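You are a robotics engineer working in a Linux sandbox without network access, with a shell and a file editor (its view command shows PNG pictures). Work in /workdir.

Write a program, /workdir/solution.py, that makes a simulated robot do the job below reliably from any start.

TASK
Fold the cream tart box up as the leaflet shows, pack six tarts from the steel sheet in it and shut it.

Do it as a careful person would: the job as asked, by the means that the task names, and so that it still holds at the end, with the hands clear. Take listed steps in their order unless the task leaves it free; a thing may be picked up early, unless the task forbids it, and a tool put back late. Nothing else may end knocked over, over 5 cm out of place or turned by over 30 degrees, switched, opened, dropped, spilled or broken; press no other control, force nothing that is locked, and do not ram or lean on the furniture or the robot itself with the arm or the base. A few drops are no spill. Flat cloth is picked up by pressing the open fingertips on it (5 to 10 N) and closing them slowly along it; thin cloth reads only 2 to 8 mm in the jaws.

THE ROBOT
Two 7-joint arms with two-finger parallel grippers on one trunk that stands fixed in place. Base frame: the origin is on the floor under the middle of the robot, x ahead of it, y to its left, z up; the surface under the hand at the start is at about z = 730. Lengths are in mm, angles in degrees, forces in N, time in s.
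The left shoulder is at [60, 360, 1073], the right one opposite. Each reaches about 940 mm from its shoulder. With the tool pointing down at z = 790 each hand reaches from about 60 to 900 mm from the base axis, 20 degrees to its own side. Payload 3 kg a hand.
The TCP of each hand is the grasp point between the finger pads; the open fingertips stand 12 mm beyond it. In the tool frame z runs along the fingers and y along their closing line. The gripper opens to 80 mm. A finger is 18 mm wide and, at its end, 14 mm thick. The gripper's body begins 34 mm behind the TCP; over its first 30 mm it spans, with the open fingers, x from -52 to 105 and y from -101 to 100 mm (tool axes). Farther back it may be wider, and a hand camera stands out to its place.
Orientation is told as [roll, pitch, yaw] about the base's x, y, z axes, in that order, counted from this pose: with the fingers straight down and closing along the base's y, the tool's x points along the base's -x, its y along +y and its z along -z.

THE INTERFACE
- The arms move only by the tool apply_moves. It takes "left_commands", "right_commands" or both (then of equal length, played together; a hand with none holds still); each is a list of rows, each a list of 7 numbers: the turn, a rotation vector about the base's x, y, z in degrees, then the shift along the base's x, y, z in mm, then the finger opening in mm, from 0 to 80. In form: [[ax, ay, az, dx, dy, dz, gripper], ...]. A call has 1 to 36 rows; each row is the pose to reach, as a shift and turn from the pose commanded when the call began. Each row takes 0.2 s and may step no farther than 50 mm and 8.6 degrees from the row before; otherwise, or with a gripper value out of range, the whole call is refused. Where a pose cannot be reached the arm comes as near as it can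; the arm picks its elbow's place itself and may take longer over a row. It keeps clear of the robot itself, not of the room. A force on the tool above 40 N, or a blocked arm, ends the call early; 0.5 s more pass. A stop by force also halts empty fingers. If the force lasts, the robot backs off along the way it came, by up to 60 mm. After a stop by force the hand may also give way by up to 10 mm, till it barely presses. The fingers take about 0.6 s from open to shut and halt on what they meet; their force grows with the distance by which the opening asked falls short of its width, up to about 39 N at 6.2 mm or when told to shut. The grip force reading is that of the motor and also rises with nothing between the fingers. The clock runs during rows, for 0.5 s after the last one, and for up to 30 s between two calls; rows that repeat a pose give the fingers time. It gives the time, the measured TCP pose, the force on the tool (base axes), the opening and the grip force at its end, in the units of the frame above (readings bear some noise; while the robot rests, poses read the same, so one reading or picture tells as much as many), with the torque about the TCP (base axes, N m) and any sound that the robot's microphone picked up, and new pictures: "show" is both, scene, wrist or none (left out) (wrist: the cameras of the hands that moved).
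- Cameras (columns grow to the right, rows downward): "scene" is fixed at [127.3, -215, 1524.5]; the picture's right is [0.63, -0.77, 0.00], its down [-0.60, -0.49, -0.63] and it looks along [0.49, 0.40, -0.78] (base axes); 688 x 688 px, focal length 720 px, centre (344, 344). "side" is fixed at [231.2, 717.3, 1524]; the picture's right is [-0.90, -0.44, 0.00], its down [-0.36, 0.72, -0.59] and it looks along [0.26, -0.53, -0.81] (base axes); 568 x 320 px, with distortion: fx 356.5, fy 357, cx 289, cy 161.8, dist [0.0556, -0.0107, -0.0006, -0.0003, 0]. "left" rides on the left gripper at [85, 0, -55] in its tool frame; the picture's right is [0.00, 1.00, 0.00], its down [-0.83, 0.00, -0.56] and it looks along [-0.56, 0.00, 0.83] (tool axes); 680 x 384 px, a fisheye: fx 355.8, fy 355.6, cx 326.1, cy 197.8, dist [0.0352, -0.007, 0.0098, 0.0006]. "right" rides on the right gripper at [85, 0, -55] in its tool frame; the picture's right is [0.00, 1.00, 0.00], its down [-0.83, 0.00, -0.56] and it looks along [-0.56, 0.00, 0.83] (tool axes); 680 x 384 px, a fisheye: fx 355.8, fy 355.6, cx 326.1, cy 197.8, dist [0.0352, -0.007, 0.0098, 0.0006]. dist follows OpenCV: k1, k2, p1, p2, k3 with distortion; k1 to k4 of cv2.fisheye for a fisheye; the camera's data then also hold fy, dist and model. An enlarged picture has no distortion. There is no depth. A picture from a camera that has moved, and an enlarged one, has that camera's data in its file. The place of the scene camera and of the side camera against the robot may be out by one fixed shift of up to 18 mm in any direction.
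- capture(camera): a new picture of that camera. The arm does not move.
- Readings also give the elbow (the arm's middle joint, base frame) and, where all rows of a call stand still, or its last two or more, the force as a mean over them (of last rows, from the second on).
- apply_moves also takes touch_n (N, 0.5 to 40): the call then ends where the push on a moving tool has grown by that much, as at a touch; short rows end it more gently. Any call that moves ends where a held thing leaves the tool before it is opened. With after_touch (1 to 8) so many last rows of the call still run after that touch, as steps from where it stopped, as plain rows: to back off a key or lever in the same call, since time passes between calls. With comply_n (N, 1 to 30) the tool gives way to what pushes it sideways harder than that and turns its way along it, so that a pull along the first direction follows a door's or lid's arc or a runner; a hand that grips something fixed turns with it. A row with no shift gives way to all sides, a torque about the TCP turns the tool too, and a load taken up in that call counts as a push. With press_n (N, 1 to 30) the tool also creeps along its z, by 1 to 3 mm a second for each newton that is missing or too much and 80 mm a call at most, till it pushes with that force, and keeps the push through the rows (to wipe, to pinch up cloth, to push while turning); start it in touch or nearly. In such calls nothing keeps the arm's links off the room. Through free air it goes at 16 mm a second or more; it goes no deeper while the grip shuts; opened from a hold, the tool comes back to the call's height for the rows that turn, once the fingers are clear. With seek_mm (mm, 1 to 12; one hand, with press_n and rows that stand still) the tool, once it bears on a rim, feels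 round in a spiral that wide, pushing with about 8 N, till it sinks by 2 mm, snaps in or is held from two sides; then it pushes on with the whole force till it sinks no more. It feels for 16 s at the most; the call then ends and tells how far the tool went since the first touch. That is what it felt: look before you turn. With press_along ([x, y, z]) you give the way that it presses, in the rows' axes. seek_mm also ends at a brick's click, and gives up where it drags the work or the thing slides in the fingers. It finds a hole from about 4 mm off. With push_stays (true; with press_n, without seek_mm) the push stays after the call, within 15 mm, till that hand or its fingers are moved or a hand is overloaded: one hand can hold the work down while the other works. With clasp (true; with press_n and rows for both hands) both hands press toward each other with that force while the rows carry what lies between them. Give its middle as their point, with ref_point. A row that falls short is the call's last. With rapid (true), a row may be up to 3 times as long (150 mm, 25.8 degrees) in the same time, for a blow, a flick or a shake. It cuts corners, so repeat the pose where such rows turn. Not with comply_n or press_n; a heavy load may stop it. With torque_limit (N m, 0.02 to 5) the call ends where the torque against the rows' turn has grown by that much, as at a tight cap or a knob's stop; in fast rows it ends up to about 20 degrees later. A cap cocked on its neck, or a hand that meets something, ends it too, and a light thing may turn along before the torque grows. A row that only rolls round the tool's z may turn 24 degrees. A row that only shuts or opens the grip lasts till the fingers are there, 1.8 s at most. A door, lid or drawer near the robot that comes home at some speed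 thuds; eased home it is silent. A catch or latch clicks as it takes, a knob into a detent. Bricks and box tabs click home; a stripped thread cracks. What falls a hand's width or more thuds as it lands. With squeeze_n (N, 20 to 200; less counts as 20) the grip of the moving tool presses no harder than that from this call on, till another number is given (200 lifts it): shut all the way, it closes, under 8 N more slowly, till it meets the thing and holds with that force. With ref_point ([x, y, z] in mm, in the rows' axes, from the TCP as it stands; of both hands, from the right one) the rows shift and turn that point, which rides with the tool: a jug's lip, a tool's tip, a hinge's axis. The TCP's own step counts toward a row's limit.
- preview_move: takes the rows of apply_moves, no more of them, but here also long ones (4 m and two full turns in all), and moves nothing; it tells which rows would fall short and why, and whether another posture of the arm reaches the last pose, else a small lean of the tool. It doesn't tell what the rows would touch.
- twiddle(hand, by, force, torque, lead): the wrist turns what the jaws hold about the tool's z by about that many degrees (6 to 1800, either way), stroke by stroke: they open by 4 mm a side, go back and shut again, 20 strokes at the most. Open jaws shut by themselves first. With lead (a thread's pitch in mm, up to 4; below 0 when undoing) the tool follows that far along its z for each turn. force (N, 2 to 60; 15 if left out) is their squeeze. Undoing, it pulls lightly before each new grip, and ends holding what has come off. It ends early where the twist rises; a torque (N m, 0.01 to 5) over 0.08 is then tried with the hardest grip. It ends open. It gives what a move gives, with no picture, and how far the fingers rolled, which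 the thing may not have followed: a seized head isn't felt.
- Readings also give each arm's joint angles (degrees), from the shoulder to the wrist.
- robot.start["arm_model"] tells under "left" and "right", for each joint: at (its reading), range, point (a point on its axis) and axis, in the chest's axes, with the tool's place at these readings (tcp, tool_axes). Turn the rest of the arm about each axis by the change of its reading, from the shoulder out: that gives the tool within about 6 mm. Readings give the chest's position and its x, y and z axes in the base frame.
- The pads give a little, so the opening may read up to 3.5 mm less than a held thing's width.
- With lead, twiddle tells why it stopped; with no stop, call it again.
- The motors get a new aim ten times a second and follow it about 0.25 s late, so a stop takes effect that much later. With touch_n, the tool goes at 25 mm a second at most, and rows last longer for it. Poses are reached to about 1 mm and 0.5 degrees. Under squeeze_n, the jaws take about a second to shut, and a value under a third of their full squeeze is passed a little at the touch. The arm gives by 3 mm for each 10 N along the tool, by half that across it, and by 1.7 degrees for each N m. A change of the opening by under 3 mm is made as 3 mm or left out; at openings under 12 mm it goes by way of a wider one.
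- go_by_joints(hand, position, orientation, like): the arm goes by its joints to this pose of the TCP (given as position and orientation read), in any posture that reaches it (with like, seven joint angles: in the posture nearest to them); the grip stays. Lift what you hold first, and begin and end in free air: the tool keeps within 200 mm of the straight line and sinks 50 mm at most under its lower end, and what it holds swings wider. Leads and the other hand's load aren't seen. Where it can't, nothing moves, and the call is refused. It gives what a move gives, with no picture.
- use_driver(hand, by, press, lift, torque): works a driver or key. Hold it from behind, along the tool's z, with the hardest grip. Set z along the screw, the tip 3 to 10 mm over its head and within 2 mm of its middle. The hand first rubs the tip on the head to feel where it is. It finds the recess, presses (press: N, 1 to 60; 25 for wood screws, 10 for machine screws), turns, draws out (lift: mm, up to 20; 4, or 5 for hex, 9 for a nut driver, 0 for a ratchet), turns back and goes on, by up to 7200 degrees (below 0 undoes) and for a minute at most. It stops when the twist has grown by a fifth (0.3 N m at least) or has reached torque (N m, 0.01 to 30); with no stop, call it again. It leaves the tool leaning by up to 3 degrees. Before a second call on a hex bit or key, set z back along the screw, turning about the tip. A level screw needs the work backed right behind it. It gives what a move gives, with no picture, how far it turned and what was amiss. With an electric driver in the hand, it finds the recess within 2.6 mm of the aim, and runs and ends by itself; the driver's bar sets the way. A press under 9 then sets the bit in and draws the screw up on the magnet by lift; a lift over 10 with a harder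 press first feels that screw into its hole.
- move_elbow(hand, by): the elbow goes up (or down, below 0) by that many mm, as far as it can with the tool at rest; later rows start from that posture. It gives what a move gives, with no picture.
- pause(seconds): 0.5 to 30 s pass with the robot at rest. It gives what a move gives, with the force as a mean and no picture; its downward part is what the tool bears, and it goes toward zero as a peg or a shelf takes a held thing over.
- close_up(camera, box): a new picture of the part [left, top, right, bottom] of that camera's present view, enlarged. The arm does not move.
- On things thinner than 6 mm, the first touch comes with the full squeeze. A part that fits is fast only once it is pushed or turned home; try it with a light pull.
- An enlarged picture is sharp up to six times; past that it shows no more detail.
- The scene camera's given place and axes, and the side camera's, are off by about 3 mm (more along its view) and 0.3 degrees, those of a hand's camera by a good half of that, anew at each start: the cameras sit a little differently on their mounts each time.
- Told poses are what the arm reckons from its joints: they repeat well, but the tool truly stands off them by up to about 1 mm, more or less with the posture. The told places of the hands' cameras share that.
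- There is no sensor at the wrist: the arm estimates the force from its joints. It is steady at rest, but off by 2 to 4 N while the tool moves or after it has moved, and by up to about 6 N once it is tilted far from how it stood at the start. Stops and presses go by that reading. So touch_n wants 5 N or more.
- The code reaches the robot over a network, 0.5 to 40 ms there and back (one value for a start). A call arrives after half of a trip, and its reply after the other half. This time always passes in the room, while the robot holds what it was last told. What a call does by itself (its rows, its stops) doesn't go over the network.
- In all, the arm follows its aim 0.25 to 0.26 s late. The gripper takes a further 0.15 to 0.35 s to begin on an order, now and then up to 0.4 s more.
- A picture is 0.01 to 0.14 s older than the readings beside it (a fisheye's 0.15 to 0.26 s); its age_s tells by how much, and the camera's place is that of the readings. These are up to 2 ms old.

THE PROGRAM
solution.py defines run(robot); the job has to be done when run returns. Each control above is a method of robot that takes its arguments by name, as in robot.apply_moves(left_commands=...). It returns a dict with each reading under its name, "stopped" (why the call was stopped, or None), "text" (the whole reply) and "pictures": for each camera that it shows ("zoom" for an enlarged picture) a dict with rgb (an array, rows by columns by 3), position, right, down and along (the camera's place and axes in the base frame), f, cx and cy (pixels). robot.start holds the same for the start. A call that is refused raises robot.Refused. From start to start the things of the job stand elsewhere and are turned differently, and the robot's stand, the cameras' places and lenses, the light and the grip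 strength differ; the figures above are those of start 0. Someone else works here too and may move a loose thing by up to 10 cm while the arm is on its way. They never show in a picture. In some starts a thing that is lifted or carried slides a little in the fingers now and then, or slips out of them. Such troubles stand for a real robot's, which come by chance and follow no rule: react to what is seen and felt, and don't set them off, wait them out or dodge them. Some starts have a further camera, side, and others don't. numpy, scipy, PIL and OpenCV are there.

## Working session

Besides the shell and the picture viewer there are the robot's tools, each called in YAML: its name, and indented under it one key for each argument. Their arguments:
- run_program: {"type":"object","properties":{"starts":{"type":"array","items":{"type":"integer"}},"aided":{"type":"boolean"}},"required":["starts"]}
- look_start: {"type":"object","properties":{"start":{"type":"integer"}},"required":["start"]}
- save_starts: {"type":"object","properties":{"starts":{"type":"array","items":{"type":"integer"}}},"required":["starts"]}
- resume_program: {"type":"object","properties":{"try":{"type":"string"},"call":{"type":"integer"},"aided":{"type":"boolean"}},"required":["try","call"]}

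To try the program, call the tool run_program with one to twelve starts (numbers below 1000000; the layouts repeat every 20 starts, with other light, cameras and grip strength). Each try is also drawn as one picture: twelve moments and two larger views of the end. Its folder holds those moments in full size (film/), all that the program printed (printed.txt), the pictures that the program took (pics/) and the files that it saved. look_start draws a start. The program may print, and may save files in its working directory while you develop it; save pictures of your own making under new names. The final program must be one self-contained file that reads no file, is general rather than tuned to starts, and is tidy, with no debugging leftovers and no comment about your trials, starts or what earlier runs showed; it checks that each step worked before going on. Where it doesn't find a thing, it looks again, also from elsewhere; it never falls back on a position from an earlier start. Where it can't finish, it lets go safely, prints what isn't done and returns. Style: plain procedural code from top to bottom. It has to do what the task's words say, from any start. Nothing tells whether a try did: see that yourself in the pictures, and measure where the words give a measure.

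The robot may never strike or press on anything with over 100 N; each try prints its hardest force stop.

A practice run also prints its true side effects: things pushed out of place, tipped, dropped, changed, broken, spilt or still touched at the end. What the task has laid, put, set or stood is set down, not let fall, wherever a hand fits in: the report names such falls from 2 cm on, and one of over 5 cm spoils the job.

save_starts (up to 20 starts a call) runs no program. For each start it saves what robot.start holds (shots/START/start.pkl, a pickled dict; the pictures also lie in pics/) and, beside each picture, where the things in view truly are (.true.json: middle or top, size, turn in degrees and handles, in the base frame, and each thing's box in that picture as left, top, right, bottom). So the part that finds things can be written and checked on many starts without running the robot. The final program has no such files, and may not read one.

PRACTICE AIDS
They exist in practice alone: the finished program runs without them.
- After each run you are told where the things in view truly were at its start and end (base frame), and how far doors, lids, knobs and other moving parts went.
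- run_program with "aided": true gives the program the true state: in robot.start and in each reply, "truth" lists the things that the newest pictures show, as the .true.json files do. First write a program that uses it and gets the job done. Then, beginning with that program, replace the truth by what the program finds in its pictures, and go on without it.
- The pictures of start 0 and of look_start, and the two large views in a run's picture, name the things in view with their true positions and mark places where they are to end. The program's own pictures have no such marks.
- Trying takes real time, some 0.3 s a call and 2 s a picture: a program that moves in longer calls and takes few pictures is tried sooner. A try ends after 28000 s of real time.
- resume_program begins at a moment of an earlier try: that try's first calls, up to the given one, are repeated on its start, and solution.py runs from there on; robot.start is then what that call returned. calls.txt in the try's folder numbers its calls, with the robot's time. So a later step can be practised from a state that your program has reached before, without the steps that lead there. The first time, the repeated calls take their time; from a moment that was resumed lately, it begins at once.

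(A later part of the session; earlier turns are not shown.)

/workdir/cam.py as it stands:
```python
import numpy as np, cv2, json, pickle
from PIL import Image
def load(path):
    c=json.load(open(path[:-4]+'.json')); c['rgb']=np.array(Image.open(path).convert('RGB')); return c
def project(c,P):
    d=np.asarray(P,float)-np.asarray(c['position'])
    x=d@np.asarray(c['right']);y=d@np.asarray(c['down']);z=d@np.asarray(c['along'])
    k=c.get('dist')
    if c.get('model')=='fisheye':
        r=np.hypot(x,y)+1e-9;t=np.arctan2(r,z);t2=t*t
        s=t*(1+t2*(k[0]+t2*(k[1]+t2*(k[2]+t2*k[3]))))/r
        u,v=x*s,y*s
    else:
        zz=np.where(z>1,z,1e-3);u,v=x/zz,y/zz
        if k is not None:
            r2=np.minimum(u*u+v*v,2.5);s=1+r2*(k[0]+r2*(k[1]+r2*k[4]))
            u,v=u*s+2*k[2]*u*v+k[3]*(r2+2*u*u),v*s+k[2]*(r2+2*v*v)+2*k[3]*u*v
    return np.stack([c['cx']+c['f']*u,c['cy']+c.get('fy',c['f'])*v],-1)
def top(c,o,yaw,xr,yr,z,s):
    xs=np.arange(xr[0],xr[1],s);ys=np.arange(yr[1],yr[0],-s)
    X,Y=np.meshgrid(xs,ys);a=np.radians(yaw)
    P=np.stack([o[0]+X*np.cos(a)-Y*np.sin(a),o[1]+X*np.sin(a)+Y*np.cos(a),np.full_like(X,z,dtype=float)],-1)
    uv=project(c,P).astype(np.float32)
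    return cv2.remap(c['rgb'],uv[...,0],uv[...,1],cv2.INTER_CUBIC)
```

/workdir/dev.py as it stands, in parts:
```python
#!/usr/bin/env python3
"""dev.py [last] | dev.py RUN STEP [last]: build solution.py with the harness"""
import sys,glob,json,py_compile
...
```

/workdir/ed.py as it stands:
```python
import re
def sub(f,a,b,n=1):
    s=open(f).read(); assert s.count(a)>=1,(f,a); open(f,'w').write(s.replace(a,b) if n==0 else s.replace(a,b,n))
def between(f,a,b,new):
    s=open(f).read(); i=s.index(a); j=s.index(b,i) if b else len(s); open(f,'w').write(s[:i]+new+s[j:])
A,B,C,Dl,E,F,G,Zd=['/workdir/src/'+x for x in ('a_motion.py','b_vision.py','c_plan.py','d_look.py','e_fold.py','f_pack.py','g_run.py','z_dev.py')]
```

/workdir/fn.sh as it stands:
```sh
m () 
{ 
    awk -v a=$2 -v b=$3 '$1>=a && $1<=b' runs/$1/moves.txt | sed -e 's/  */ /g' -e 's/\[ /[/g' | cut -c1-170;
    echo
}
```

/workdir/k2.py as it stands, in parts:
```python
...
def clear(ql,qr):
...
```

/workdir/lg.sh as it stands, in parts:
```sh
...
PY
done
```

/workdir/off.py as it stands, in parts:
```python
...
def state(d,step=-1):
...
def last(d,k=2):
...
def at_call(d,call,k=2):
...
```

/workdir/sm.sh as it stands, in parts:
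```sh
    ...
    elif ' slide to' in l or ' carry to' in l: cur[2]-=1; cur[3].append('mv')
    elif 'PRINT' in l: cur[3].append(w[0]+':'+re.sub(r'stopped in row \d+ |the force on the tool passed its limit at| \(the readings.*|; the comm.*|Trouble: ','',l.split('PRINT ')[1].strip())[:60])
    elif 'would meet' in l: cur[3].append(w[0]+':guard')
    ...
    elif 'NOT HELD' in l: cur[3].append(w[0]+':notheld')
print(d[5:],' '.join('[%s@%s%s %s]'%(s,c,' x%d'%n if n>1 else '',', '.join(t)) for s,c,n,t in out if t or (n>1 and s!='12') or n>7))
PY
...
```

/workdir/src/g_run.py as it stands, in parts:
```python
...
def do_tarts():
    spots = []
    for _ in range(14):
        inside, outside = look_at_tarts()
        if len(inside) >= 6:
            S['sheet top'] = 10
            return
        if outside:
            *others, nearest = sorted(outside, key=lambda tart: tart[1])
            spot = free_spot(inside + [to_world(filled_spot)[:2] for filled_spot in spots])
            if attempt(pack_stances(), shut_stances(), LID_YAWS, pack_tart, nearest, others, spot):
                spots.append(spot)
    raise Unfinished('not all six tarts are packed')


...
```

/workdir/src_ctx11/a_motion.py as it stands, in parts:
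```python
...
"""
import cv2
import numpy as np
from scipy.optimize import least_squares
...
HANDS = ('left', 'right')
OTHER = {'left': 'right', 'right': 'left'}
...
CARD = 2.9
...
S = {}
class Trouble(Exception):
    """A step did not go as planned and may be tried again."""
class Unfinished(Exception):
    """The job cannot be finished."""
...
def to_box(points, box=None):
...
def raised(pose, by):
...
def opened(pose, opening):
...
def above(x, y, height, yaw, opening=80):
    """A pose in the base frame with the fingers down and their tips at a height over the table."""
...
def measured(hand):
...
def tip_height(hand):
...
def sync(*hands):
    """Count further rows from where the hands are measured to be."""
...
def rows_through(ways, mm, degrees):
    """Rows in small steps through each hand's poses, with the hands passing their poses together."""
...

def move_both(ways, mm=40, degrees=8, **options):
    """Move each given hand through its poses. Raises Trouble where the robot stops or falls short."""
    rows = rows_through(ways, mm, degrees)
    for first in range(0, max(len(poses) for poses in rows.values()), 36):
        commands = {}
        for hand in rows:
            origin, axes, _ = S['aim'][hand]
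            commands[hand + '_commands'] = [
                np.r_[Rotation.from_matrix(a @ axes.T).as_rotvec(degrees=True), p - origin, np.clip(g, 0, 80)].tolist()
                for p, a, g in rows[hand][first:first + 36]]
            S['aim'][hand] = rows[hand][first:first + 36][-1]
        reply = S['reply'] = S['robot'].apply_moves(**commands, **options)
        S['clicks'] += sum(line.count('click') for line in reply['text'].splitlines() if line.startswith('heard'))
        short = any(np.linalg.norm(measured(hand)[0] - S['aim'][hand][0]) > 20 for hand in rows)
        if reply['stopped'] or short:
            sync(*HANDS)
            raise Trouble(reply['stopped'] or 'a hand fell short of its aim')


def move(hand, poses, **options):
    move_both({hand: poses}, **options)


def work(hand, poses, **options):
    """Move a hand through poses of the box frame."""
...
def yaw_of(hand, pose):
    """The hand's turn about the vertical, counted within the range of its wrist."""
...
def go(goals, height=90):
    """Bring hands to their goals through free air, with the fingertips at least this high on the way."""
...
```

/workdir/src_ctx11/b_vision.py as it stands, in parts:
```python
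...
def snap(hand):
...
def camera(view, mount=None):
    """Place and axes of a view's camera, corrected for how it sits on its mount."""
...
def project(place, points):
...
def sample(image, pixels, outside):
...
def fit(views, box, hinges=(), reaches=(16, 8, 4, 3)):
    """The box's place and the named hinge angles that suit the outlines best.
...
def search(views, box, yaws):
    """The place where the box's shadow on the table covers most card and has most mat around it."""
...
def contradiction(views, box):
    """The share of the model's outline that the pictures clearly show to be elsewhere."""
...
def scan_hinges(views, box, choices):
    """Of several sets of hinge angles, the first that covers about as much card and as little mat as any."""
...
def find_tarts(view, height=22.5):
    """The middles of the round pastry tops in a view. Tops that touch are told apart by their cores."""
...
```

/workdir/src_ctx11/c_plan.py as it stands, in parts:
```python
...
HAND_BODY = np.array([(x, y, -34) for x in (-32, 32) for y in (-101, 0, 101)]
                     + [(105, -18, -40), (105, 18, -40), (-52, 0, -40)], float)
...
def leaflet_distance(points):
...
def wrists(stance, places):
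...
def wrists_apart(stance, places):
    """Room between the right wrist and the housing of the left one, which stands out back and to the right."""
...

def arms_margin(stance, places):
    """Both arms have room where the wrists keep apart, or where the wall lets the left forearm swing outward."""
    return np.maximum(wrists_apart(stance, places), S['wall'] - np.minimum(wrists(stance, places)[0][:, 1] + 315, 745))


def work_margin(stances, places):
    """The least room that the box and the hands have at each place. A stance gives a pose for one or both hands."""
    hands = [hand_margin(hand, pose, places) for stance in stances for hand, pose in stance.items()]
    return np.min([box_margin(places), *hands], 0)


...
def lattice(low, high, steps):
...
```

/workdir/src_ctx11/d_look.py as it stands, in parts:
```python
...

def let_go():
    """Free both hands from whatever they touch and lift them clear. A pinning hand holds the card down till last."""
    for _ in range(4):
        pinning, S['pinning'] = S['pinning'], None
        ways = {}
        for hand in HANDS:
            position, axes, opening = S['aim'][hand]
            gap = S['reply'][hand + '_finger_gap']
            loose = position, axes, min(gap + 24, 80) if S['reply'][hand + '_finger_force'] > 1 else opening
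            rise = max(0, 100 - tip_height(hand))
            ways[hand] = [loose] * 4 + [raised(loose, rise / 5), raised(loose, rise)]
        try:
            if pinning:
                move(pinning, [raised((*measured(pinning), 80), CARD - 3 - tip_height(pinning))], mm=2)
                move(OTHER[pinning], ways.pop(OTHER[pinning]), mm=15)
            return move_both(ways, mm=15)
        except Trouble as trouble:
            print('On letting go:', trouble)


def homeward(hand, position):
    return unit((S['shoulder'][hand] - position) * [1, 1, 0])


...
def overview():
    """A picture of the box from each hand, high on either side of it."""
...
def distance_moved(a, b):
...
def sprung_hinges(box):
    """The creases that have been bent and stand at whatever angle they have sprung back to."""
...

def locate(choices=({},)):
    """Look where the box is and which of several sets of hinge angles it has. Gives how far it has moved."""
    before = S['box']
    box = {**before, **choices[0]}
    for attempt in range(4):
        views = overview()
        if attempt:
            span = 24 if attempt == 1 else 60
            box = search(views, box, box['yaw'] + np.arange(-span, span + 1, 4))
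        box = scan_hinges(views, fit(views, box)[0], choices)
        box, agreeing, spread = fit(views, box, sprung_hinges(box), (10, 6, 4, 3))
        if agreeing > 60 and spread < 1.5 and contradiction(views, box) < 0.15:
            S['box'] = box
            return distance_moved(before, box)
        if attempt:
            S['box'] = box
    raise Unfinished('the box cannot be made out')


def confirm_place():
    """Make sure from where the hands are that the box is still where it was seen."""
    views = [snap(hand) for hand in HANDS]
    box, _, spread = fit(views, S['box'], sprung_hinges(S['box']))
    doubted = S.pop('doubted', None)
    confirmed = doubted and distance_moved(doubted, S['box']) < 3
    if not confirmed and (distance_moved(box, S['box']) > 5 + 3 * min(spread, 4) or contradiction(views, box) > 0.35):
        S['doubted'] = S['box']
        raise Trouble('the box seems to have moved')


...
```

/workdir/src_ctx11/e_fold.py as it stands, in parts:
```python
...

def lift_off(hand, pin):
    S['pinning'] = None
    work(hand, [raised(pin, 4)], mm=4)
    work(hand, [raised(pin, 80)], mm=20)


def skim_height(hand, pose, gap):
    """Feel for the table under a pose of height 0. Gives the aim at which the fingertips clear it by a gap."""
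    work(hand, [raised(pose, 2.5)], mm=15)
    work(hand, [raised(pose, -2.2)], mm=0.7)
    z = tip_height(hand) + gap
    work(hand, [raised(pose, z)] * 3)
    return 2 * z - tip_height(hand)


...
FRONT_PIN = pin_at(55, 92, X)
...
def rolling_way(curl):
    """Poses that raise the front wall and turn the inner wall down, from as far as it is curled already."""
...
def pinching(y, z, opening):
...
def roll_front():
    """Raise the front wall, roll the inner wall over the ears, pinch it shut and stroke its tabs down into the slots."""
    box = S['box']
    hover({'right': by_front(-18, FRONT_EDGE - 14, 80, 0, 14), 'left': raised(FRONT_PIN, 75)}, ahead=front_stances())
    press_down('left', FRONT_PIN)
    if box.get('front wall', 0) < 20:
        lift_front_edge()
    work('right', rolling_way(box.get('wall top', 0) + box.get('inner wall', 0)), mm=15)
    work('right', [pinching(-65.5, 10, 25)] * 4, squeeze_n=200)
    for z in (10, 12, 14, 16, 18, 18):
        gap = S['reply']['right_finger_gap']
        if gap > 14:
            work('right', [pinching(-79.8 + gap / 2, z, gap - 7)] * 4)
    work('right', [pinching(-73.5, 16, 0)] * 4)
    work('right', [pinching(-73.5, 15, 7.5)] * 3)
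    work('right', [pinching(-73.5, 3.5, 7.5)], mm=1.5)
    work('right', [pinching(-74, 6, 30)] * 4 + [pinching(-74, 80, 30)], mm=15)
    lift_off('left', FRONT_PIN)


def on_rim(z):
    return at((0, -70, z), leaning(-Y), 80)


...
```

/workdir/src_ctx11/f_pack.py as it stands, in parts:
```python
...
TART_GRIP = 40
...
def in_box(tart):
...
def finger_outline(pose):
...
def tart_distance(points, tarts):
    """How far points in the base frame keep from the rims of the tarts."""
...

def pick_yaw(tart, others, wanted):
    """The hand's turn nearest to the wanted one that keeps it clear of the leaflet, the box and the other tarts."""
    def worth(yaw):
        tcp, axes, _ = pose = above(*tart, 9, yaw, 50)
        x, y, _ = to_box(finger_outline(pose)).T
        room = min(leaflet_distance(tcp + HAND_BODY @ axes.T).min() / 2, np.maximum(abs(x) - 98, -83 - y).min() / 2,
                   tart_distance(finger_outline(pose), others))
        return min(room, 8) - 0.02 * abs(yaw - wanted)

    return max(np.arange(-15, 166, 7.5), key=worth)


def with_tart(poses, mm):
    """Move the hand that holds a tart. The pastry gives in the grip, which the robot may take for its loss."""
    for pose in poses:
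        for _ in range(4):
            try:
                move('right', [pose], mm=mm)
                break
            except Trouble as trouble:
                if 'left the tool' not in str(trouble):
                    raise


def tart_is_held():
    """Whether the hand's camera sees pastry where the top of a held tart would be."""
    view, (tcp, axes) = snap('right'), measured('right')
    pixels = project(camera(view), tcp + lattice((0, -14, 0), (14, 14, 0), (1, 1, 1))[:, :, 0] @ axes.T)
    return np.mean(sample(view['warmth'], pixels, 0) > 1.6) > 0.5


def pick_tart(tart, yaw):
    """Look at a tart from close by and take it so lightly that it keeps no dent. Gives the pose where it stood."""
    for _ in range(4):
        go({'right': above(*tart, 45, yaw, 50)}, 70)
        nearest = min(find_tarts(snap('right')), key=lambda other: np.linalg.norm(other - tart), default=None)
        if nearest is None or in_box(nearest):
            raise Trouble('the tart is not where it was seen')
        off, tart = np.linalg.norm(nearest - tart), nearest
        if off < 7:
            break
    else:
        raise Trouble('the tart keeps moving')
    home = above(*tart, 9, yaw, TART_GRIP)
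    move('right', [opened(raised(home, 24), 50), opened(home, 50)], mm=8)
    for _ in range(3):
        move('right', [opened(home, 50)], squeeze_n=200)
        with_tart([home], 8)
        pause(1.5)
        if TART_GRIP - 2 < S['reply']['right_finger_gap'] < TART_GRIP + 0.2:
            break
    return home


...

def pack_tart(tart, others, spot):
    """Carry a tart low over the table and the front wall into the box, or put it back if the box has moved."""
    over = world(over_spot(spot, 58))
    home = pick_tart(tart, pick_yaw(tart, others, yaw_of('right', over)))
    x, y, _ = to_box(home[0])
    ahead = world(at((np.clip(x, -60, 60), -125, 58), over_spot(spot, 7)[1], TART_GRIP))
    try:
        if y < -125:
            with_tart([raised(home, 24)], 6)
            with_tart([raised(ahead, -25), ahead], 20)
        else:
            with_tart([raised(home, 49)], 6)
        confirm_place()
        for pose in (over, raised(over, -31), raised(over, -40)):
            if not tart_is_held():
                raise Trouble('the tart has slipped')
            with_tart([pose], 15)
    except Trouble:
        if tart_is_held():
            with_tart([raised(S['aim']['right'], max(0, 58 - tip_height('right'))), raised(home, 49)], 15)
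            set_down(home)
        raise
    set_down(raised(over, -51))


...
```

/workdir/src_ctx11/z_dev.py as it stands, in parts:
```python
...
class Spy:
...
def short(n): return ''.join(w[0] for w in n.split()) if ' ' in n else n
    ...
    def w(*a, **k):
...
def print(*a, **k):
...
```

View /workdir/pics/m.png

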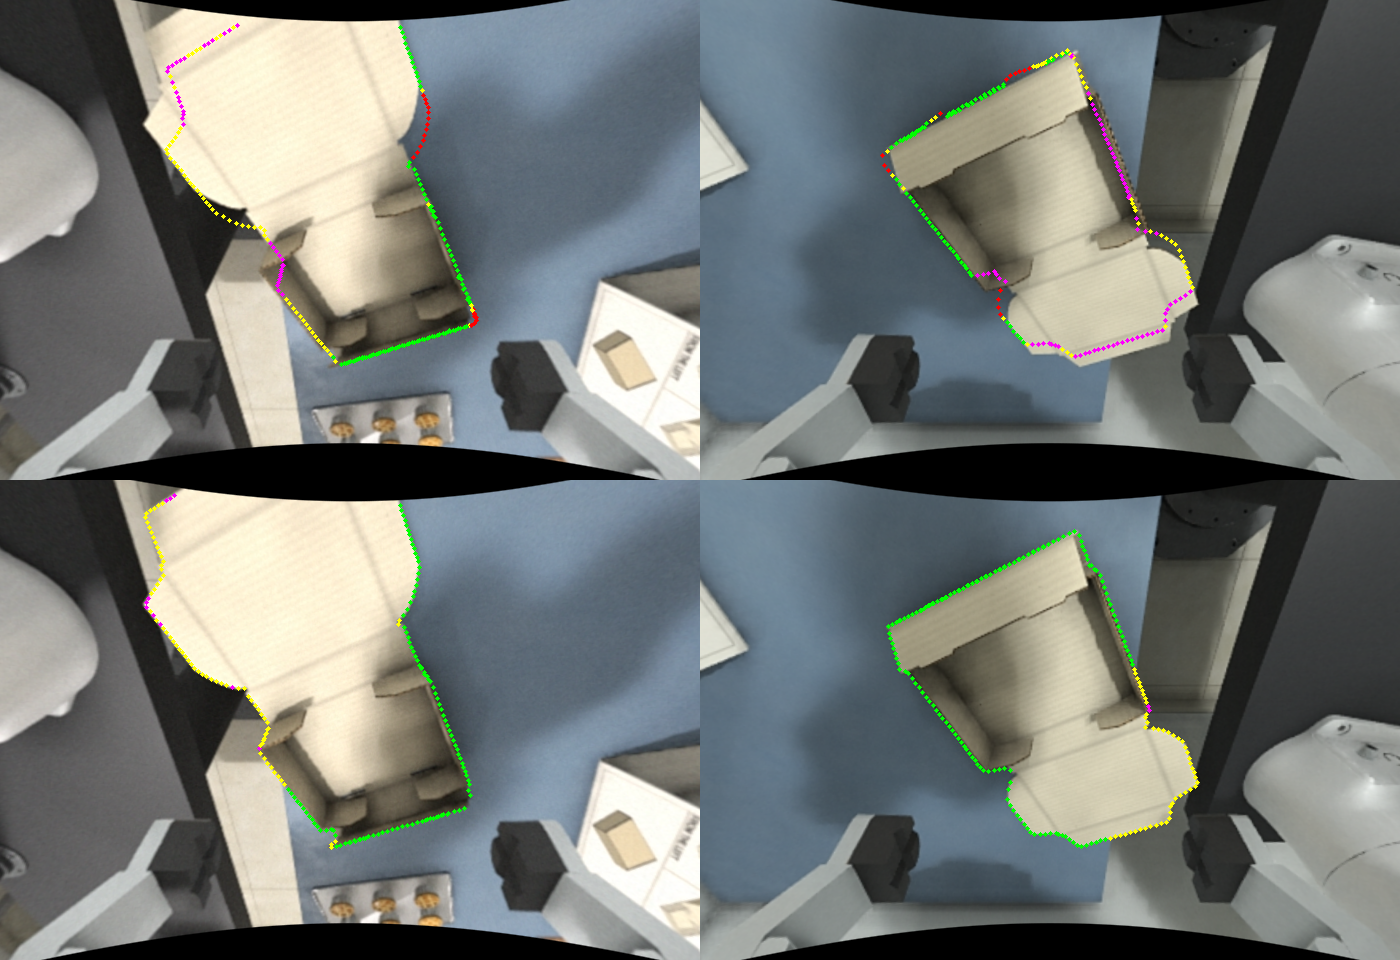

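```bash
cd /workdir && . fn.sh; ./lg.sh 099_start42 150 9 | sed -n '14,60p' | grep -v "PRINT On" | cut -c1-130; m 099_start42 328 345 | sed -e 's/F \[[^]]*\] g[^ ]* //g'
```

```text
 331 695 !! ["left hand : row 5 (row 5: the arm would meet the robot's body; short by 9.0 mm and 0.0 degrees)"]
 332 697 !! ["left hand : row 5 (row 5: the arm would meet the robot's body; short by 9.0 mm and 0.0 degrees)"]
 333 698 !! ["left hand : row 5 (row 5: the arm would meet the robot's body; short by 9.0 mm and 0.0 degrees)"]
 334 700 !! ["left hand : row 1 (row 1: the arm would meet the robot's body; short by 36.0 mm and 0.0 degrees)"]
 335 701 !! ["left hand : row 5 (row 5: the arm would meet the robot's body; short by 9.0 mm and 0.0 degrees)"]
 336 703 !! ["left hand : row 5 (row 5: the arm would meet the robot's body; short by 9.0 mm and 0.0 degrees)"]
 337 704 !! ["left hand : row 5 (row 5: the arm would meet the robot's body; short by 9.0 mm and 0.0 degrees)"]
 338 706 !! ["left hand : row 5 (row 5: the arm would meet the robot's body; short by 9.0 mm and 0.0 degrees)"]
 339 707 !! ["left hand : row 1 (row 1: the arm would meet the robot's body; short by 36.0 mm and 0.0 degrees)"]
 340 708 !! ["left hand : row 5 (row 5: the arm would meet the robot's body; short by 9.0 mm and 0.0 degrees)"]
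 341 710 !! ["left hand : row 5 (row 5: the arm would meet the robot's body; short by 9.0 mm and 0.0 degrees)"]
 342 711 !! ["left hand : row 5 (row 5: the arm would meet the robot's body; short by 9.0 mm and 0.0 degrees)"]
 343 713 !! ["left hand : row 5 (row 5: the arm would meet the robot's body; short by 9.0 mm and 0.0 degrees)"]
 352 735 loc 0.2 (534.0 315.7 69.8) | (535 316 70)
 366 755 pushed 13 [-1. 1. -1.]
 374 786 !! ["left hand : row 3 (row 3: the arm would meet the robot's body; short by 10.0 mm and 0.0 degrees)"]
 374 787 PRINT Trouble: a hand fell short of its aim
 375 787 !! ["left hand : row 5 (row 5: the arm would meet the robot's body; short by 9.0 mm and 0.0 degrees)"]
 376 789 !! ["left hand : row 5 (row 5: the arm would meet the robot's body; short by 9.0 mm and 0.0 degrees)"]
 377 790 !! ["left hand : row 5 (row 5: the arm would meet the robot's body; short by 9.0 mm and 0.0 degrees)"]
 378 792 !! ["left hand : row 5 (row 5: the arm would meet the robot's body; short by 9.0 mm and 0.0 degrees)"]
 379 793 !! ["left hand : row 1 (row 1: the arm would meet the robot's body; short by 36.0 mm and 0.0 degrees)"]
 380 794 !! ["left hand : row 5 (row 5: the arm would meet the robot's body; short by 9.0 mm and 0.0 degrees)"]
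 381 796 !! ["left hand : row 5 (row 5: the arm would meet the robot's body; short by 9.0 mm and 0.0 degrees)"]
 382 798 !! ["left hand : row 5 (row 5: the arm would meet the robot's body; short by 9.0 mm and 0.0 degrees)"]
 383 799 !! ["left hand : row 5 (row 5: the arm would meet the robot's body; short by 9.0 mm and 0.0 degrees)"]
328 692.6 lift_off L* [57.5 204. 6.6] sw 65 ey 550 | R [-121.8 204.8 74.7] sw 2 ey -109 | 
329 693.8 lift_off L* [57.4 203.7 54.5] sw 44 ey 482 | R [-122.2 204.9 74.9] sw 2 ey -109 | 
330 695.3 let_go L* [58. 204.2 54.4] sw 44 ey 483 | R* [-122. 204.7 79.8] sw 2 ey -111 | 
331 696.8 let_go L* [58. 204.2 54.4] sw 44 ey 483 | R* [-122.2 205. 84.2] sw 2 ey -112 | 
332 698.4 let_go L* [58. 204.2 54.4] sw 44 ey 483 | R* [-122.2 205. 87.1] sw 2 ey -113 | 
333 699.9 let_go L* [58. 204.2 54.4] sw 44 ey 483 | R* [-122.3 205. 89.3] sw 2 ey -114 | 
334 700.7 go L* [58.2 204.1 54.4] sw 44 ey 483 | R* [-121.5 204.8 117. ] sw 2 ey -123 | 
335 702.6 let_go L* [58. 204.2 54.4] sw 44 ey 483 | R* [-121.3 204.8 117.3] sw 2 ey -123 | 
336 704.1 let_go L* [58. 204.2 54.4] sw 44 ey 483 | R* [-121.3 204.8 117.3] sw 2 ey -123 | 
337 705.7 let_go L* [58. 204.2 54.4] sw 44 ey 483 | R* [-121.2 204.7 117.4] sw 2 ey -123 | 
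338 707.2 let_go L* [58. 204.2 54.4] sw 44 ey 483 | R* [-121.3 204.8 117.3] sw 2 ey -123 | 
339 708.0 draw_back L* [58. 204.2 54.4] sw 44 ey 483 | R [-121.3 204.8 117.3] sw 2 ey -123 | 
340 709.5 let_go L* [58. 204.2 54.4] sw 44 ey 483 | R* [-121.3 204.8 117.3] sw 2 ey -123 | 
341 711.0 let_go L* [58. 204.2 54.4] sw 44 ey 483 | R* [-121.2 204.7 117.4] sw 2 ey -123 | 
342 712.6 let_go L* [58. 204.2 54.4] sw 44 ey 483 | R* [-121.3 204.8 117.4] sw 2 ey -123 | 
343 714.1 let_go L* [58. 204.2 54.4] sw 44 ey 483 | R* [-121.3 204.8 117.4] sw 2 ey -123 | 
344 715.6 draw_back L [58.2 204.1 54.3] sw 44 ey 483 | R* [-192.5 205. 239.5] sw 1 ey -211 | 
345 719.6 go L [58. 204.2 54.5] sw 45 ey 483 | R* [-495.8 -60.9 290. ] sw 7 ey -415 | 
```

```bash
cd /workdir && cp -r src src_ctx12a && python3 - <<'E'
from ed import *
sub(A,"import cv2\nimport numpy as np","import re\n\nimport cv2\nimport numpy as np")
between(A,"def move_both(","def move(hand",'''def move_both(ways, mm=40, degrees=8, soft=0, **options):
    """Move each given hand through its poses. Raises Trouble where the robot stops or falls short.

    The robot may stop for a lost thing where card or pastry only gives in the grip: soft such stops are passed over.
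    """
    rows = rows_through(ways, mm, degrees)
    for first in range(0, max(len(poses) for poses in rows.values()), 36):
        commands = {}
        for hand in rows:
            origin, axes, _ = S['aim'][hand]
            commands[hand + '_commands'] = [
                np.r_[Rotation.from_matrix(a @ axes.T).as_rotvec(degrees=True), p - origin, np.clip(g, 0, 80)].tolist()
                for p, a, g in rows[hand][first:first + 36]]
            S['aim'][hand] = rows[hand][first:first + 36][-1]
        reply = S['reply'] = S['robot'].apply_moves(**commands, **options)
        S['clicks'] += sum(line.count('click') for line in reply['text'].splitlines() if line.startswith('heard'))
        if reply['stopped'] or any(np.linalg.norm(measured(hand)[0] - S['aim'][hand][0]) > 20 for hand in rows):
            loss = re.search(r'row (\\d+).*left the tool', reply['stopped'] or '')
            rest = {hand: rows.get(hand, [])[first + int(loss[1]) - 1:] or [S['aim'][hand]] for hand in HANDS if loss}
            sync(*HANDS)
            if loss and soft:
                return move_both(rest, mm, degrees, soft - 1, **options)
            raise Trouble(reply['stopped'] or 'a hand fell short of its aim')


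''')
between(F,"def with_tart(","def tart_is_held",'''def with_tart(poses, mm):
    move('right', poses, mm=mm, soft=4)


''')
# front
between(E,"    work('right', rolling_way(","def on_rim",'''    work('right', rolling_way(box.get('wall top', 0) + box.get('inner wall', 0)), mm=15, soft=2)
    work('right', [pinching(-65.5, 10, 25)] * 4, soft=2, squeeze_n=200)
    for z in (10, 12, 14, 16, 18, 18):
        gap = S['reply']['right_finger_gap']
        if gap > 14:
            work('right', [pinching(-79.8 + gap / 2, z, gap - 7)] * 4, soft=2)
    work('right', [pinching(-73.5, 16, 0)] * 4, soft=2)
    work('right', [pinching(-73.5, 15, 7.5)] * 3, soft=2)
    work('right', [pinching(-73.5, 3.5, 7.5)], mm=1.5, soft=2)
    work('right', [pinching(-74, 6, 30)] * 4 + [pinching(-74, 25, 30)], mm=15)
    lift_off('left', FRONT_PIN)


''')
between(E,"def lift_off(","def skim_height",'''def lift_off(hand, pin):
    """Take the pinning hand off the card and raise both hands clear of it."""
    work(hand, [raised(pin, 4)], mm=4)
    S['pinning'] = None
    let_go()


''')
between(Dl,"def let_go(","def homeward",'''def let_go():
    """Free both hands from whatever they touch and lift them clear. A pinning hand holds the card down till last."""
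    for _ in range(3):
        pinning, S['pinning'] = S['pinning'], None
        ways = {}
        for hand in HANDS:
            position, axes, opening = S['aim'][hand]
            gap = S['reply'][hand + '_finger_gap']
            loose = position, axes, min(gap + 24, 80) if S['reply'][hand + '_finger_force'] > 1 else opening
            rise = max(0, 90 - tip_height(hand))
            ways[hand] = [loose] * 4 + [raised(loose, rise / 5), raised(loose, rise)]
        with suppress(Trouble):
            if pinning:
                move(pinning, [raised((*measured(pinning), 80), CARD - 3 - tip_height(pinning))], mm=2)
                move(OTHER[pinning], ways.pop(OTHER[pinning]), mm=15)
            return move_both(ways, mm=15)


''')
sub(A,"import re\n","import re\nfrom contextlib import suppress\n")
between(C,"def arms_margin(","def work_margin",'''def arms_margin(stance, places):
    """Both arms have room where the wrists keep apart, or where the left forearm is free to swing outward."""
    left = wrists(stance, places)[0]
    to_swing = np.minimum(S['wall'] - np.minimum(left[:, 1] + 315, 745), np.hypot(*(left - S['shoulder']['left'][:2]).T) - 335)
    return np.maximum(wrists_apart(stance, places), to_swing)


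''')
between(Dl,"def locate(","def confirm_place",'''def rated_fit(views, guess):
    """The box fitted from a guess: how well the pictures bear it out, whether that is enough, and the box."""
    box, agreeing, spread = fit(views, guess, sprung_hinges(guess), (10, 6, 4, 3))
    doubt = contradiction(views, box)
    return agreeing * (1 - 2 * doubt), agreeing > 60 and spread < 1.5 and doubt < 0.15, box


def locate(choices=({},)):
    """Look where the box is and which of several sets of hinge angles it has. Gives how far it has moved."""
    before = S['box']
    for span in (0, 24, 60, 60):
        views = overview()
        expected = {**before, **choices[0]}
        found = search(views, expected, before['yaw'] + np.arange(-span, span + 1, 4)) if span else expected
        places = [before, fit(views, found)[0]]
        guesses = [scan_hinges(views, place, choices) for place in places]
        if span:
            guesses += [{**place, **choice} for place in places for choice in choices]
        _, enough, S['box'] = max((rated_fit(views, guess) for guess in guesses), key=lambda rating: rating[0])
        if enough:
            return distance_moved(before, S['box'])
        if not span:
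            S['box'] = before
    raise Unfinished('the box cannot be made out')


''')
between(F,"def tart_is_held(","def pick_tart",'''def pastry_share(view, points):
    return np.mean(sample(view['warmth'], project(camera(view), points), 0) > 1.6)


def tart_is_held():
    """Whether the hand's camera sees pastry where the top of a held tart would be."""
    tcp, axes = measured('right')
    return pastry_share(snap('right'), tcp + lattice((0, -14, 0), (14, 14, 0), (1, 1, 1))[:, :, 0] @ axes.T) > 0.5


''')
between(F,"    for _ in range(4):\n        go({'right': above(*tart, 45","    move('right', [opened(raised(home, 24)",'''    for _ in range(4):
        go({'right': above(*tart, 45, yaw, 50)}, 70)
        view = snap('right')
        nearest = min(find_tarts(view), key=lambda other: np.linalg.norm(other - tart), default=None)
        if nearest is None or in_box(nearest):
            raise Trouble('the tart is not where it was seen')
        off, tart = np.linalg.norm(nearest - tart), nearest
        if off < 7:
            break
    else:
        raise Trouble('the tart keeps moving')
    home = above(*tart, 9, yaw, TART_GRIP)
    for side in (-1, 1):
        under_finger = lattice((-11, 26, -1.5), (11, 42, -1.5), (1, 1, 1))[:, :, 0] * (1, side, 1)
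        if pastry_share(view, home[0] + under_finger @ home[1].T) > 0.04:
            raise Trouble('another tart lies in the way of the fingers')
''')
E
cat > t_a.py <<'E'
from off import *
# landing-zone shares on all pick pictures of run 099
for d in sorted(glob.glob('runs/099*')):
    try: state(d,12)
    except IndexError: continue
    mv=[l.split() for l in open(d+'/moves.txt')]
    calls=[int(a[0]) for a,b in zip(mv,mv[1:]) if a[2]=='go' and b[2]=='pick_tart']
    out=[]
    for c in calls:
        v=at_call(d,c+1,1)[0]
        R=v['axes']; cam_ax=np.array([[0,1,0],[-0.83,0,-0.56],[-0.56,0,0.83]]).T
        tool=R@np.linalg.inv(cam_ax); tcp=v['position']-tool@[85,0,-55]
        yaw=np.degrees(np.arctan2(-tool[1,0],-tool[0,0]))
        tart=min(find_tarts(v),key=lambda t:np.linalg.norm(t-tcp[:2]))
        home=above(*tart,9,yaw,40)
        out.append((c,[round(float(pastry_share(v,home[0]+(lattice((-11,26,-1.5),(11,42,-1.5),(1,1,1))[:,:,0]*(1,s,1))@home[1].T)),2) for s in (-1,1)]))
    print(d,out)
E
python3 t_a.py
```

```text
runs/099_start40 [(372, [0.0, 0.0]), (394, [0.0, 0.0]), (426, [0.0, 0.19]), (455, [0.0, 0.0]), (484, [0.0, 0.0]), (510, [0.0, 0.0]), (540, [0.0, 0.0]), (559, [0.0, 0.0])]
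runs/099_start42 [(571, [0.0, 0.0]), (598, [0.0, 0.0]), (626, [0.0, 0.0]), (653, [0.0, 0.0]), (683, [0.0, 0.0]), (710, [0.0, 0.0])]
runs/099_start43 [(495, [0.0, 0.0]), (523, [0.0, 0.0]), (549, [0.0, 0.0]), (576, [0.0, 0.0]), (603, [0.0, 0.0]), (630, [0.0, 0.0])]
runs/099_start46 [(340, [0.0, 0.0]), (368, [0.0, 0.0]), (395, [0.0, 0.0]), (422, [0.0, 0.0]), (456, [0.0, 0.0]), (483, [0.0, 0.0])]
runs/099_start53 [(327, [0.0, 0.0]), (354, [0.0, 0.0]), (381, [0.0, 0.0]), (417, [0.0, 0.0]), (443, [0.0, 0.0]), (470, [0.0, 0.0])]
```

```bash
cd /workdir && python3 - <<'E'
from ed import *
between(F,"def pick_yaw(","def with_tart",'''def next_pick(tarts, wanted):
    """A tart near the box, and a turn of the hand near the wanted one that clears the leaflet, the box and the rest."""
    def worth(choice):
        tart, yaw = choice
        tcp, axes, _ = pose = above(*tart, 9, yaw, 50)
        x, y, _ = to_box(finger_outline(pose)).T
        room = min(leaflet_distance(tcp + HAND_BODY @ axes.T).min() / 2, np.maximum(abs(x) - 98, -83 - y).min() / 2,
                   tart_distance(finger_outline(pose), [other for other in tarts if other is not tart]))
        return min(room, 8) - 0.02 * abs(yaw - wanted) + 0.07 * tart[1]

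    return max(((tart, yaw) for tart in tarts for yaw in np.arange(-15, 166, 7.5)), key=worth)


''')
sub(F,"def pack_tart(tart, others, spot):","def pack_tart(tarts, spot):")
sub(F,"pick_tart(tart, pick_yaw(tart, others, yaw_of('right', over)))","pick_tart(*next_pick(tarts, yaw_of('right', over)))")
sub(F,"""            with_tart([raised(home, 24)], 6)
            with_tart([raised(ahead, -25), ahead], 20)""","""            with_tart([raised(home, 28)], 6)
            with_tart([raised(ahead, -21), ahead], 20)""")
sub(F,"> 0.04:","> 0.02:")
sub(G,"            *others, nearest = sorted(outside, key=lambda tart: tart[1])\n","")
sub(G,"pack_tart, nearest, others, spot)","pack_tart, outside, spot)")
s=open('sm.sh').read()
s=s.replace("print(d[5:],","""for o in out:
    seen={}
    for x in o[3]:
        k=x.split(':',1)[-1]; seen.setdefault(k,[x,0])[1]+=1
    o[3]=[x+('*%d'%n if n>1 else '') for x,n in seen.values()]
print(d[5:],""").replace("'mv')","'mv')").replace("elif 'PRINT' in l:","elif 'packed and shut' in l: cur[3].append('DONE t=%s'%w[1])\n    elif 'left the tool' in l and 'PRINT' not in l: cur[3].append(w[0]+':loss')\n    elif 'PRINT' in l:").replace("if t or (n>1","if [x for x in t if not x.startswith('mv')] or (n>1")
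open('sm.sh','w').write(s)
E
./sm.sh 099; cat t6.py; ./dev.py
```

```text
099_start40 [7@194 x2 mv*2] [12@365 x9 386:notheld*4, 387:the tart has slipped*2, 517:loss] [13@585 DONE t=1090]
099_start42 [3@93 mv, 117:guard] [7@194 x2 mv] [9@282 x6 301:guard*63, 301:a hand fell short of its aim*5, 302:On letting go: a hand fell short of its aim*49, 334:On lifting the hands: a hand fell short of its aim*8] [12@565 x7 577:loss*4] [13@736 DONE t=1443]
099_start43 [7@186 x2 mv, 218:loss, 218:(right hand): the held thing left the tool] [9@270 x6 290:guard*11, 290:a hand fell short of its aim*5, 291:On letting go: a hand fell short of its aim*5] [12@489 x7 501:loss*3] [13@656 DONE t=1310]
099_start46 [3@69 81:guard] [7@146 x3 ] [12@334 x7 346:loss*6] [13@512 DONE t=989]
099_start47 [1@10 x2 mv] [7@175 192:loss, 192:(right hand): the held thing left the tool, 194:guard, 194:On letting go: a hand fell short of its aim, 208:Not done: the box cannot be made out]
099_start53 [7@167 x2 192:guard*2, 192:a hand fell short of its aim, 194:On letting go: a hand fell short of its aim] [12@320 x7 333:loss*5] [13@495 DONE t=928]
exec(open('off.py').read())
import pickle
L=pickle.load(open('layouts.pkl','rb'))
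def why(st,p):
    P=p[None]; c=[('box',box_margin(P)[0])]
    for i,s in enumerate(st):
        c+=[(f'{h[0]}{i}',hand_margin(h,q,P)[0]) for h,q in s.items()]
        if len(s)==2: c+=[(f'arms{i}',arms_margin(s,P)[0])]
    return ' '.join('%s:%.0f'%kv for kv in sorted(c,key=lambda kv:kv[1])[:3])
for s,l in L.items():
    reset(); S.update(l); S['sheet top']=26; S['wall']=724 if s==24 else S['wall']; print(s,'edge',S['edge'],'leaflet',np.array(S['leaflet']),box_place())
    walls=[flap_stances(p) for p in SIDES]+[ear_stances(p) for p in EARS]+[front_stances()]
    lid=back_stances()+pack_stances()+shut_stances()
    J=[(p['name'],walls[i],sum(walls[i+1:],[]),WALL_YAWS,{p['name']:80}) for i,p in enumerate(SIDES+EARS)]+[('front',walls[6],[],WALL_YAWS,LOCKED_FRONT)]
    J+=[(p['name'],flap_stances(p),flap_stances(WINGS[1]),WING_YAWS,{p['name']:90}) for p in WINGS]+[('tuck',flap_stances(TUCK),lid,LID_YAWS,{'tuck':65}),('back',back_stances(),lid,LID_YAWS,{'back wall':35}),('pack',pack_stances(),lid,LID_YAWS,{}),('shut',shut_stances(),[],LID_YAWS,{})]
    for name,st,later,yaws,upd in J:
        if name=='shut': S['sheet top']=10
        t=time.time(); goal,best=best_place(st,later,yaws); room=step_margin(st,yaws,[box_place()])[0]
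        if not(room>=min(best-5,4)):
            S['box']={**S['box'],**dict(zip(PLACE,goal))}; print('   %-16s room %.0f -> %s %.0f %.1fs  %s'%(name,room,goal,best,time.time()-t,why(st,goal)),'apart %.0f'%min([wrists_apart(q,[goal])[0] for q in st if len(q)==2]+[99]))
        elif room<4: print('   %-16s stays %.0f'%(name,room))
        S['box']={**S['box'],**upd}
```

```bash
cd /workdir && time python3 t6.py > t6.out; python3 - <<'E'
import re
cur=None
for l in open('/workdir/t6.out'):
    if not l.startswith(' '): print(); print(l.split()[0],end=': '); continue
    m=re.search(r'^\s+(.*?)\s+room (-?\d+) -> \[(.*?)\] (-?\d+) [\d.]+s  (\S+)',l)
    if m and (int(m[4])<6 or 'wing' in m[1]): print('%s %s %s(%s);'%(m[1],[int(float(x)) for x in m[3].split()] if 'wing' in m[1] else '',m[4],m[5]),end=' ')
    elif 'stays' in l and int(l.split()[-1])<0: print(' '.join(l.split()),end='; ')
E
```

```text
20: left front ear  -1(box:-1); left wing [655, 239, 93] 9(box:9); 
21: left front ear  2(r0:6); left wing [567, 407, 89] 16(r0:16); right wing [567, 335, 89] 17(box:17); 
24: right back ear  1(r0:1); left wing [555, 170, 92] 8(box:8); 
25: right side  3(box:3); right back ear  -1(r0:1); left wing [503, 155, 77] -1(box:-1); right wing [497, 131, 84] 7(box:7); 
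27: left wing [582, 152, 73] 21(arms2:21); 
33: left wing [539, 104, 60] 20(arms2:22); 
real	0m5.630s
user	0m10.289s
sys	0m0.830s
```

run_program:
  starts: [44,45,48,49,50,51,52,54,55,56,57,58]
  aided: true

```text
start 44: the program ran to its end; ended at 684 s after 370 calls; force stops 0; side effects: none; picture: runs/100_start44/film.png
truly, at the start (base frame, mm): cream tart box middle [412.0, 183.0, 731.0], turned 9.0 degrees; tart middle [608.0, -202.0, 744.0], turned -103.0 degrees; cream tart box inside top [412.0, 185.0, 733.0], turned 9.0 degrees; tart middle [482.0, -97.0, 744.0], turned 22.0 degrees; tart middle [554.0, -113.0, 744.0], turned -28.0 degrees; tart middle [625.0, -130.0, 744.0], turned -78.0 degrees; tart middle [466.0, -169.0, 744.0], turned -3.0 degrees; tart middle [537.0, -185.0, 744.0], turned -53.0 degrees; cream tart box right side middle [525.0, 200.0, 731.0], turned to 0.0 degrees (shut 90.0, open 0.0); leaflet middle [738.0, 290.0, 863.0], turned -89.0 degrees; cream tart box right back ear middle [510.0, 298.0, 731.0], turned to 0.0 degrees (shut 90.0, open 0.0); cream tart box right front ear middle [540.0, 99.0, 731.0], turned to -0.0 degrees (shut 90.0, open 0.0); cream tart box back wall middle [398.0, 281.0, 731.0], turned to -0.0 degrees (shut 90.0, open 0.0); basket middle [505.0, -375.0, 748.0], turned -90.0 degrees; cream tart box front wall middle [427.0, 85.0, 731.0], turned to -0.0 degrees (shut 90.0, open 0.0); cream tart box wall top middle [431.0, 59.0, 731.0], turned to -0.0 degrees (shut 90.0, open 0.0)
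truly, at the end (base frame, mm): cream tart box middle [556.0, 235.0, 732.0], turned 92.0 degrees; tart middle [608.0, -202.0, 744.0], turned -103.0 degrees; cream tart box inside top [554.0, 234.0, 733.0], turned 92.0 degrees; tart middle [482.0, -97.0, 744.0], turned 22.0 degrees; tart middle [554.0, -113.0, 744.0], turned -28.0 degrees; tart middle [625.0, -130.0, 744.0], turned -78.0 degrees; tart middle [466.0, -169.0, 744.0], turned -3.0 degrees; tart middle [537.0, -185.0, 744.0], turned -53.0 degrees; cream tart box left back ear middle [483.0, 165.0, 754.0], turned to 84.3 degrees (shut 90.0, open 0.0); cream tart box right back ear middle [479.0, 298.0, 754.0], turned to 88.4 degrees (shut 90.0, open 0.0); cream tart box left side middle [560.0, 143.0, 754.0], turned to 88.8 degrees (shut 90.0, open 0.0); cream tart box right side middle [552.0, 326.0, 754.0], turned to 89.7 degrees (shut 90.0, open 0.0); cream tart box left lid wing middle [364.0, 123.0, 732.0], turned to 0.4 degrees (shut 90.0, open 0.0); cream tart box right lid wing middle [356.0, 331.0, 732.0], turned to 0.3 degrees (shut 90.0, open 0.0); cream tart box back wall middle [457.0, 230.0, 732.0], turned to -0.1 degrees (shut 90.0, open 0.0); cream tart box lid middle [363.0, 227.0, 731.0], turned to 0.0 degrees (shut 90.0, open 0.0)
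truly, parts that move: cream tart box right side turns from 90 (shut) to 0 (open) degrees: 0 at the start, 0 to 142.8 on the way, 89.7 at the end; cream tart box right back ear turns from 90 (shut) to 0 (open) degrees: 0 at the start, -19 to 149.9 on the way, 88.4 at the end; cream tart box right front ear turns from 90 (shut) to 0 (open) degrees: -0 at the start, -19.1 to 147.7 on the way, 89.6 at the end; cream tart box back wall turns from 90 (shut) to 0 (open) degrees: -0 at the start, -0.1 to 2.2 on the way, -0.1 at the end; cream tart box front wall turns from 90 (shut) to 0 (open) degrees: -0 at the start, -0 to 90.8 on the way, 89.4 at the end; cream tart box wall top turns from 90 (shut) to 0 (open) degrees: -0 at the start, -0 to 98 on the way, 83.2 at the end; cream tart box right lid wing turns from 90 (shut) to 0 (open) degrees: 0 at the start, 0 to 0.3 on the way, 0.3 at the end; cream tart box lid turns from 90 (shut) to 0 (open) degrees: -0 at the start, -0 to 0.1 on the way, 0 at the end
Trouble: a hand fell short of its aim
Trouble: a hand fell short of its aim
Trouble: a hand fell short of its aim
Trouble: a hand fell short of its aim
Trouble: a hand fell short of its aim
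Trouble: a hand fell short of its aim
Trouble: a hand fell short of its aim
Not done: the left wing does not stay up

start 45: the program ran to its end; ended at 262 s after 125 calls; force stops 0; side effects: tart box back is still touched; tart box lid is still touched; picture: runs/100_start45/film.png
truly, at the start (base frame, mm): cream tart box middle [411.0, 174.0, 731.0], turned -2.0 degrees; tart middle [553.0, -94.0, 744.0], turned -74.0 degrees; cream tart box inside top [412.0, 176.0, 733.0], turned -2.0 degrees; tart middle [409.0, -72.0, 744.0], turned 26.0 degrees; tart middle [397.0, -145.0, 744.0], turned 1.0 degrees; tart middle [470.0, -156.0, 744.0], turned -49.0 degrees; tart middle [481.0, -83.0, 744.0], turned -24.0 degrees; tart middle [542.0, -167.0, 744.0], turned -99.0 degrees; leaflet middle [703.0, 292.0, 863.0], turned -96.0 degrees; basket middle [455.0, -375.0, 748.0], turned -90.0 degrees; cream tart box right side middle [526.0, 171.0, 731.0], turned to 0.0 degrees (shut 90.0, open 0.0); cream tart box right back ear middle [528.0, 270.0, 731.0], turned to 0.0 degrees (shut 90.0, open 0.0); steel sheet middle [475.0, -119.0, 734.0], turned 81.0 degrees; cream tart box right front ear middle [522.0, 69.0, 731.0], turned to -0.0 degrees (shut 90.0, open 0.0); cream tart box right lid wing middle [521.0, 367.0, 731.0], turned to 0.0 degrees (shut 90.0, open 0.0); cream tart box back wall middle [414.0, 274.0, 731.0], turned to -0.0 degrees (shut 90.0, open 0.0)
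truly, at the end (base frame, mm): cream tart box middle [393.0, 231.0, 732.0], turned 23.0 degrees; tart middle [553.0, -94.0, 744.0], turned -74.0 degrees; cream tart box inside top [393.0, 233.0, 733.0], turned 23.0 degrees; tart middle [409.0, -72.0, 744.0], turned 26.0 degrees; tart middle [397.0, -145.0, 744.0], turned 1.0 degrees; tart middle [470.0, -156.0, 744.0], turned -49.0 degrees; tart middle [481.0, -83.0, 744.0], turned -24.0 degrees; tart middle [542.0, -167.0, 744.0], turned -99.0 degrees; cream tart box right lid wing middle [412.0, 453.0, 732.0], turned to 0.1 degrees (shut 90.0, open 0.0); cream tart box lid middle [317.0, 409.0, 731.0], turned to 0.0 degrees (shut 90.0, open 0.0); cream tart box right back ear middle [441.0, 359.0, 754.0], turned to -0.8 degrees (shut 90.0, open 0.0); cream tart box left back ear middle [266.0, 284.0, 754.0], turned to -7.0 degrees (shut 90.0, open 0.0); cream tart box back wall middle [354.0, 323.0, 731.0], turned to -0.0 degrees (shut 90.0, open 0.0); cream tart box left lid wing middle [220.0, 371.0, 732.0], turned to 0.1 degrees (shut 90.0, open 0.0); cream tart box lid flap middle [282.0, 491.0, 731.0], turned to 0.0 degrees (shut 90.0, open 0.0); cream tart box left side middle [307.0, 194.0, 754.0], turned to 84.9 degrees (shut 90.0, open 0.0)
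truly, parts that move: cream tart box right side turns from 90 (shut) to 0 (open) degrees: 0 at the start, 0 to 140.6 on the way, 83.7 at the end; cream tart box right back ear turns from 90 (shut) to 0 (open) degrees: 0 at the start, -12.9 to 0.4 on the way, -0.8 at the end; cream tart box right front ear turns from 90 (shut) to 0 (open) degrees: -0 at the start, -12.9 to 0.1 on the way, -0.9 at the end; cream tart box right lid wing turns from 90 (shut) to 0 (open) degrees: 0 at the start, 0 to 0.1 on the way, 0.1 at the end; cream tart box back wall turns from 90 (shut) to 0 (open) degrees: -0 at the start, -0.1 to 0.3 on the way, -0 at the end; cream tart box lid flap turns from 90 (shut) to 0 (open) degrees: 0 at the start, 0 to 0 on the way, 0 at the end; cream tart box lid turns from 90 (shut) to 0 (open) degrees: 0 at the start, 0 to 0.1 on the way, 0 at the end; cream tart box left lid wing turns from 90 (shut) to 0 (open) degrees: 0 at the start, 0 to 0.1 on the way, 0.1 at the end
Trouble: stopped in row 3 (left hand): the arm was blocked; the commanded pose is now the measured one
On lifting the hands: stopped in row 1 (left hand): the arm was blocked (forearm on something outside); the commanded pose is now the measured one
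On lifting the hands: stopped in row 1 (left hand): the arm was blocked (forearm on something outside); the commanded pose is now the measured one
On lifting the hands: stopped in row 1 (left hand): the arm was blocked (forearm on something outside); the commanded pose is now the measured one
On lifting the hands: stopped in row 1 (left hand): the arm was blocked (forearm on something outside); the commanded pose is now the measured one
Not done: the hands cannot be lifted clear

start 48: the program ran to its end; ended at 627 s after 314 calls; force stops 0; side effects: none; picture: runs/100_start48/film.png
truly, at the start (base frame, mm): cream tart box middle [452.0, 268.0, 731.0], turned 6.0 degrees; tart middle [440.0, -108.0, 744.0], turned 159.0 degrees; cream tart box inside top [452.0, 270.0, 733.0], turned 6.0 degrees; tart middle [374.0, -27.0, 744.0], turned 84.0 degrees; tart middle [447.0, -34.0, 744.0], turned 134.0 degrees; tart middle [367.0, -100.0, 744.0], turned 109.0 degrees; tart middle [512.0, -115.0, 744.0], turned -151.0 degrees; tart middle [520.0, -41.0, 744.0], turned -176.0 degrees; basket middle [505.0, -325.0, 748.0], turned -90.0 degrees; cream tart box front wall middle [463.0, 170.0, 731.0], turned to -0.0 degrees (shut 90.0, open 0.0); cream tart box wall top middle [466.0, 144.0, 731.0], turned to -0.0 degrees (shut 90.0, open 0.0); cream tart box right side middle [565.0, 281.0, 731.0], turned to 0.0 degrees (shut 90.0, open 0.0); cream tart box inner wall middle [468.0, 119.0, 731.0], turned to 0.0 degrees (shut 90.0, open 0.0); cream tart box right front ear middle [576.0, 180.0, 731.0], turned to -0.0 degrees (shut 90.0, open 0.0); steel sheet middle [443.0, -71.0, 734.0], turned -96.0 degrees; leaflet middle [739.0,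 207.0, 863.0], turned -91.0 degrees
truly, at the end (base frame, mm): cream tart box middle [555.0, 294.0, 732.0], turned 90.0 degrees; tart middle [440.0, -108.0, 744.0], turned 159.0 degrees; cream tart box inside top [554.0, 294.0, 733.0], turned 90.0 degrees; tart middle [374.0, -27.0, 744.0], turned 84.0 degrees; tart middle [447.0, -34.0, 744.0], turned 134.0 degrees; tart middle [367.0, -100.0, 744.0], turned 109.0 degrees; tart middle [512.0, -115.0, 744.0], turned -151.0 degrees; tart middle [520.0, -41.0, 744.0], turned -176.0 degrees; cream tart box right back ear middle [481.0, 361.0, 754.0], turned to 87.7 degrees (shut 90.0, open 0.0); cream tart box right lid wing middle [359.0, 381.0, 749.0], turned to 92.5 degrees (shut 90.0, open 0.0); cream tart box right side middle [556.0, 386.0, 754.0], turned to 89.5 degrees (shut 90.0, open 0.0); cream tart box left back ear middle [481.0, 228.0, 754.0], turned to 87.5 degrees (shut 90.0, open 0.0); cream tart box left side middle [555.0, 202.0, 754.0], turned to 88.8 degrees (shut 90.0, open 0.0); cream tart box back wall middle [456.0, 295.0, 732.0], turned to -0.0 degrees (shut 90.0, open 0.0); cream tart box left lid wing middle [359.0, 191.0, 732.0], turned to 0.3 degrees (shut 90.0, open 0.0); cream tart box lid middle [362.0, 295.0, 731.0], turned to 0.0 degrees (shut 90.0, open 0.0)
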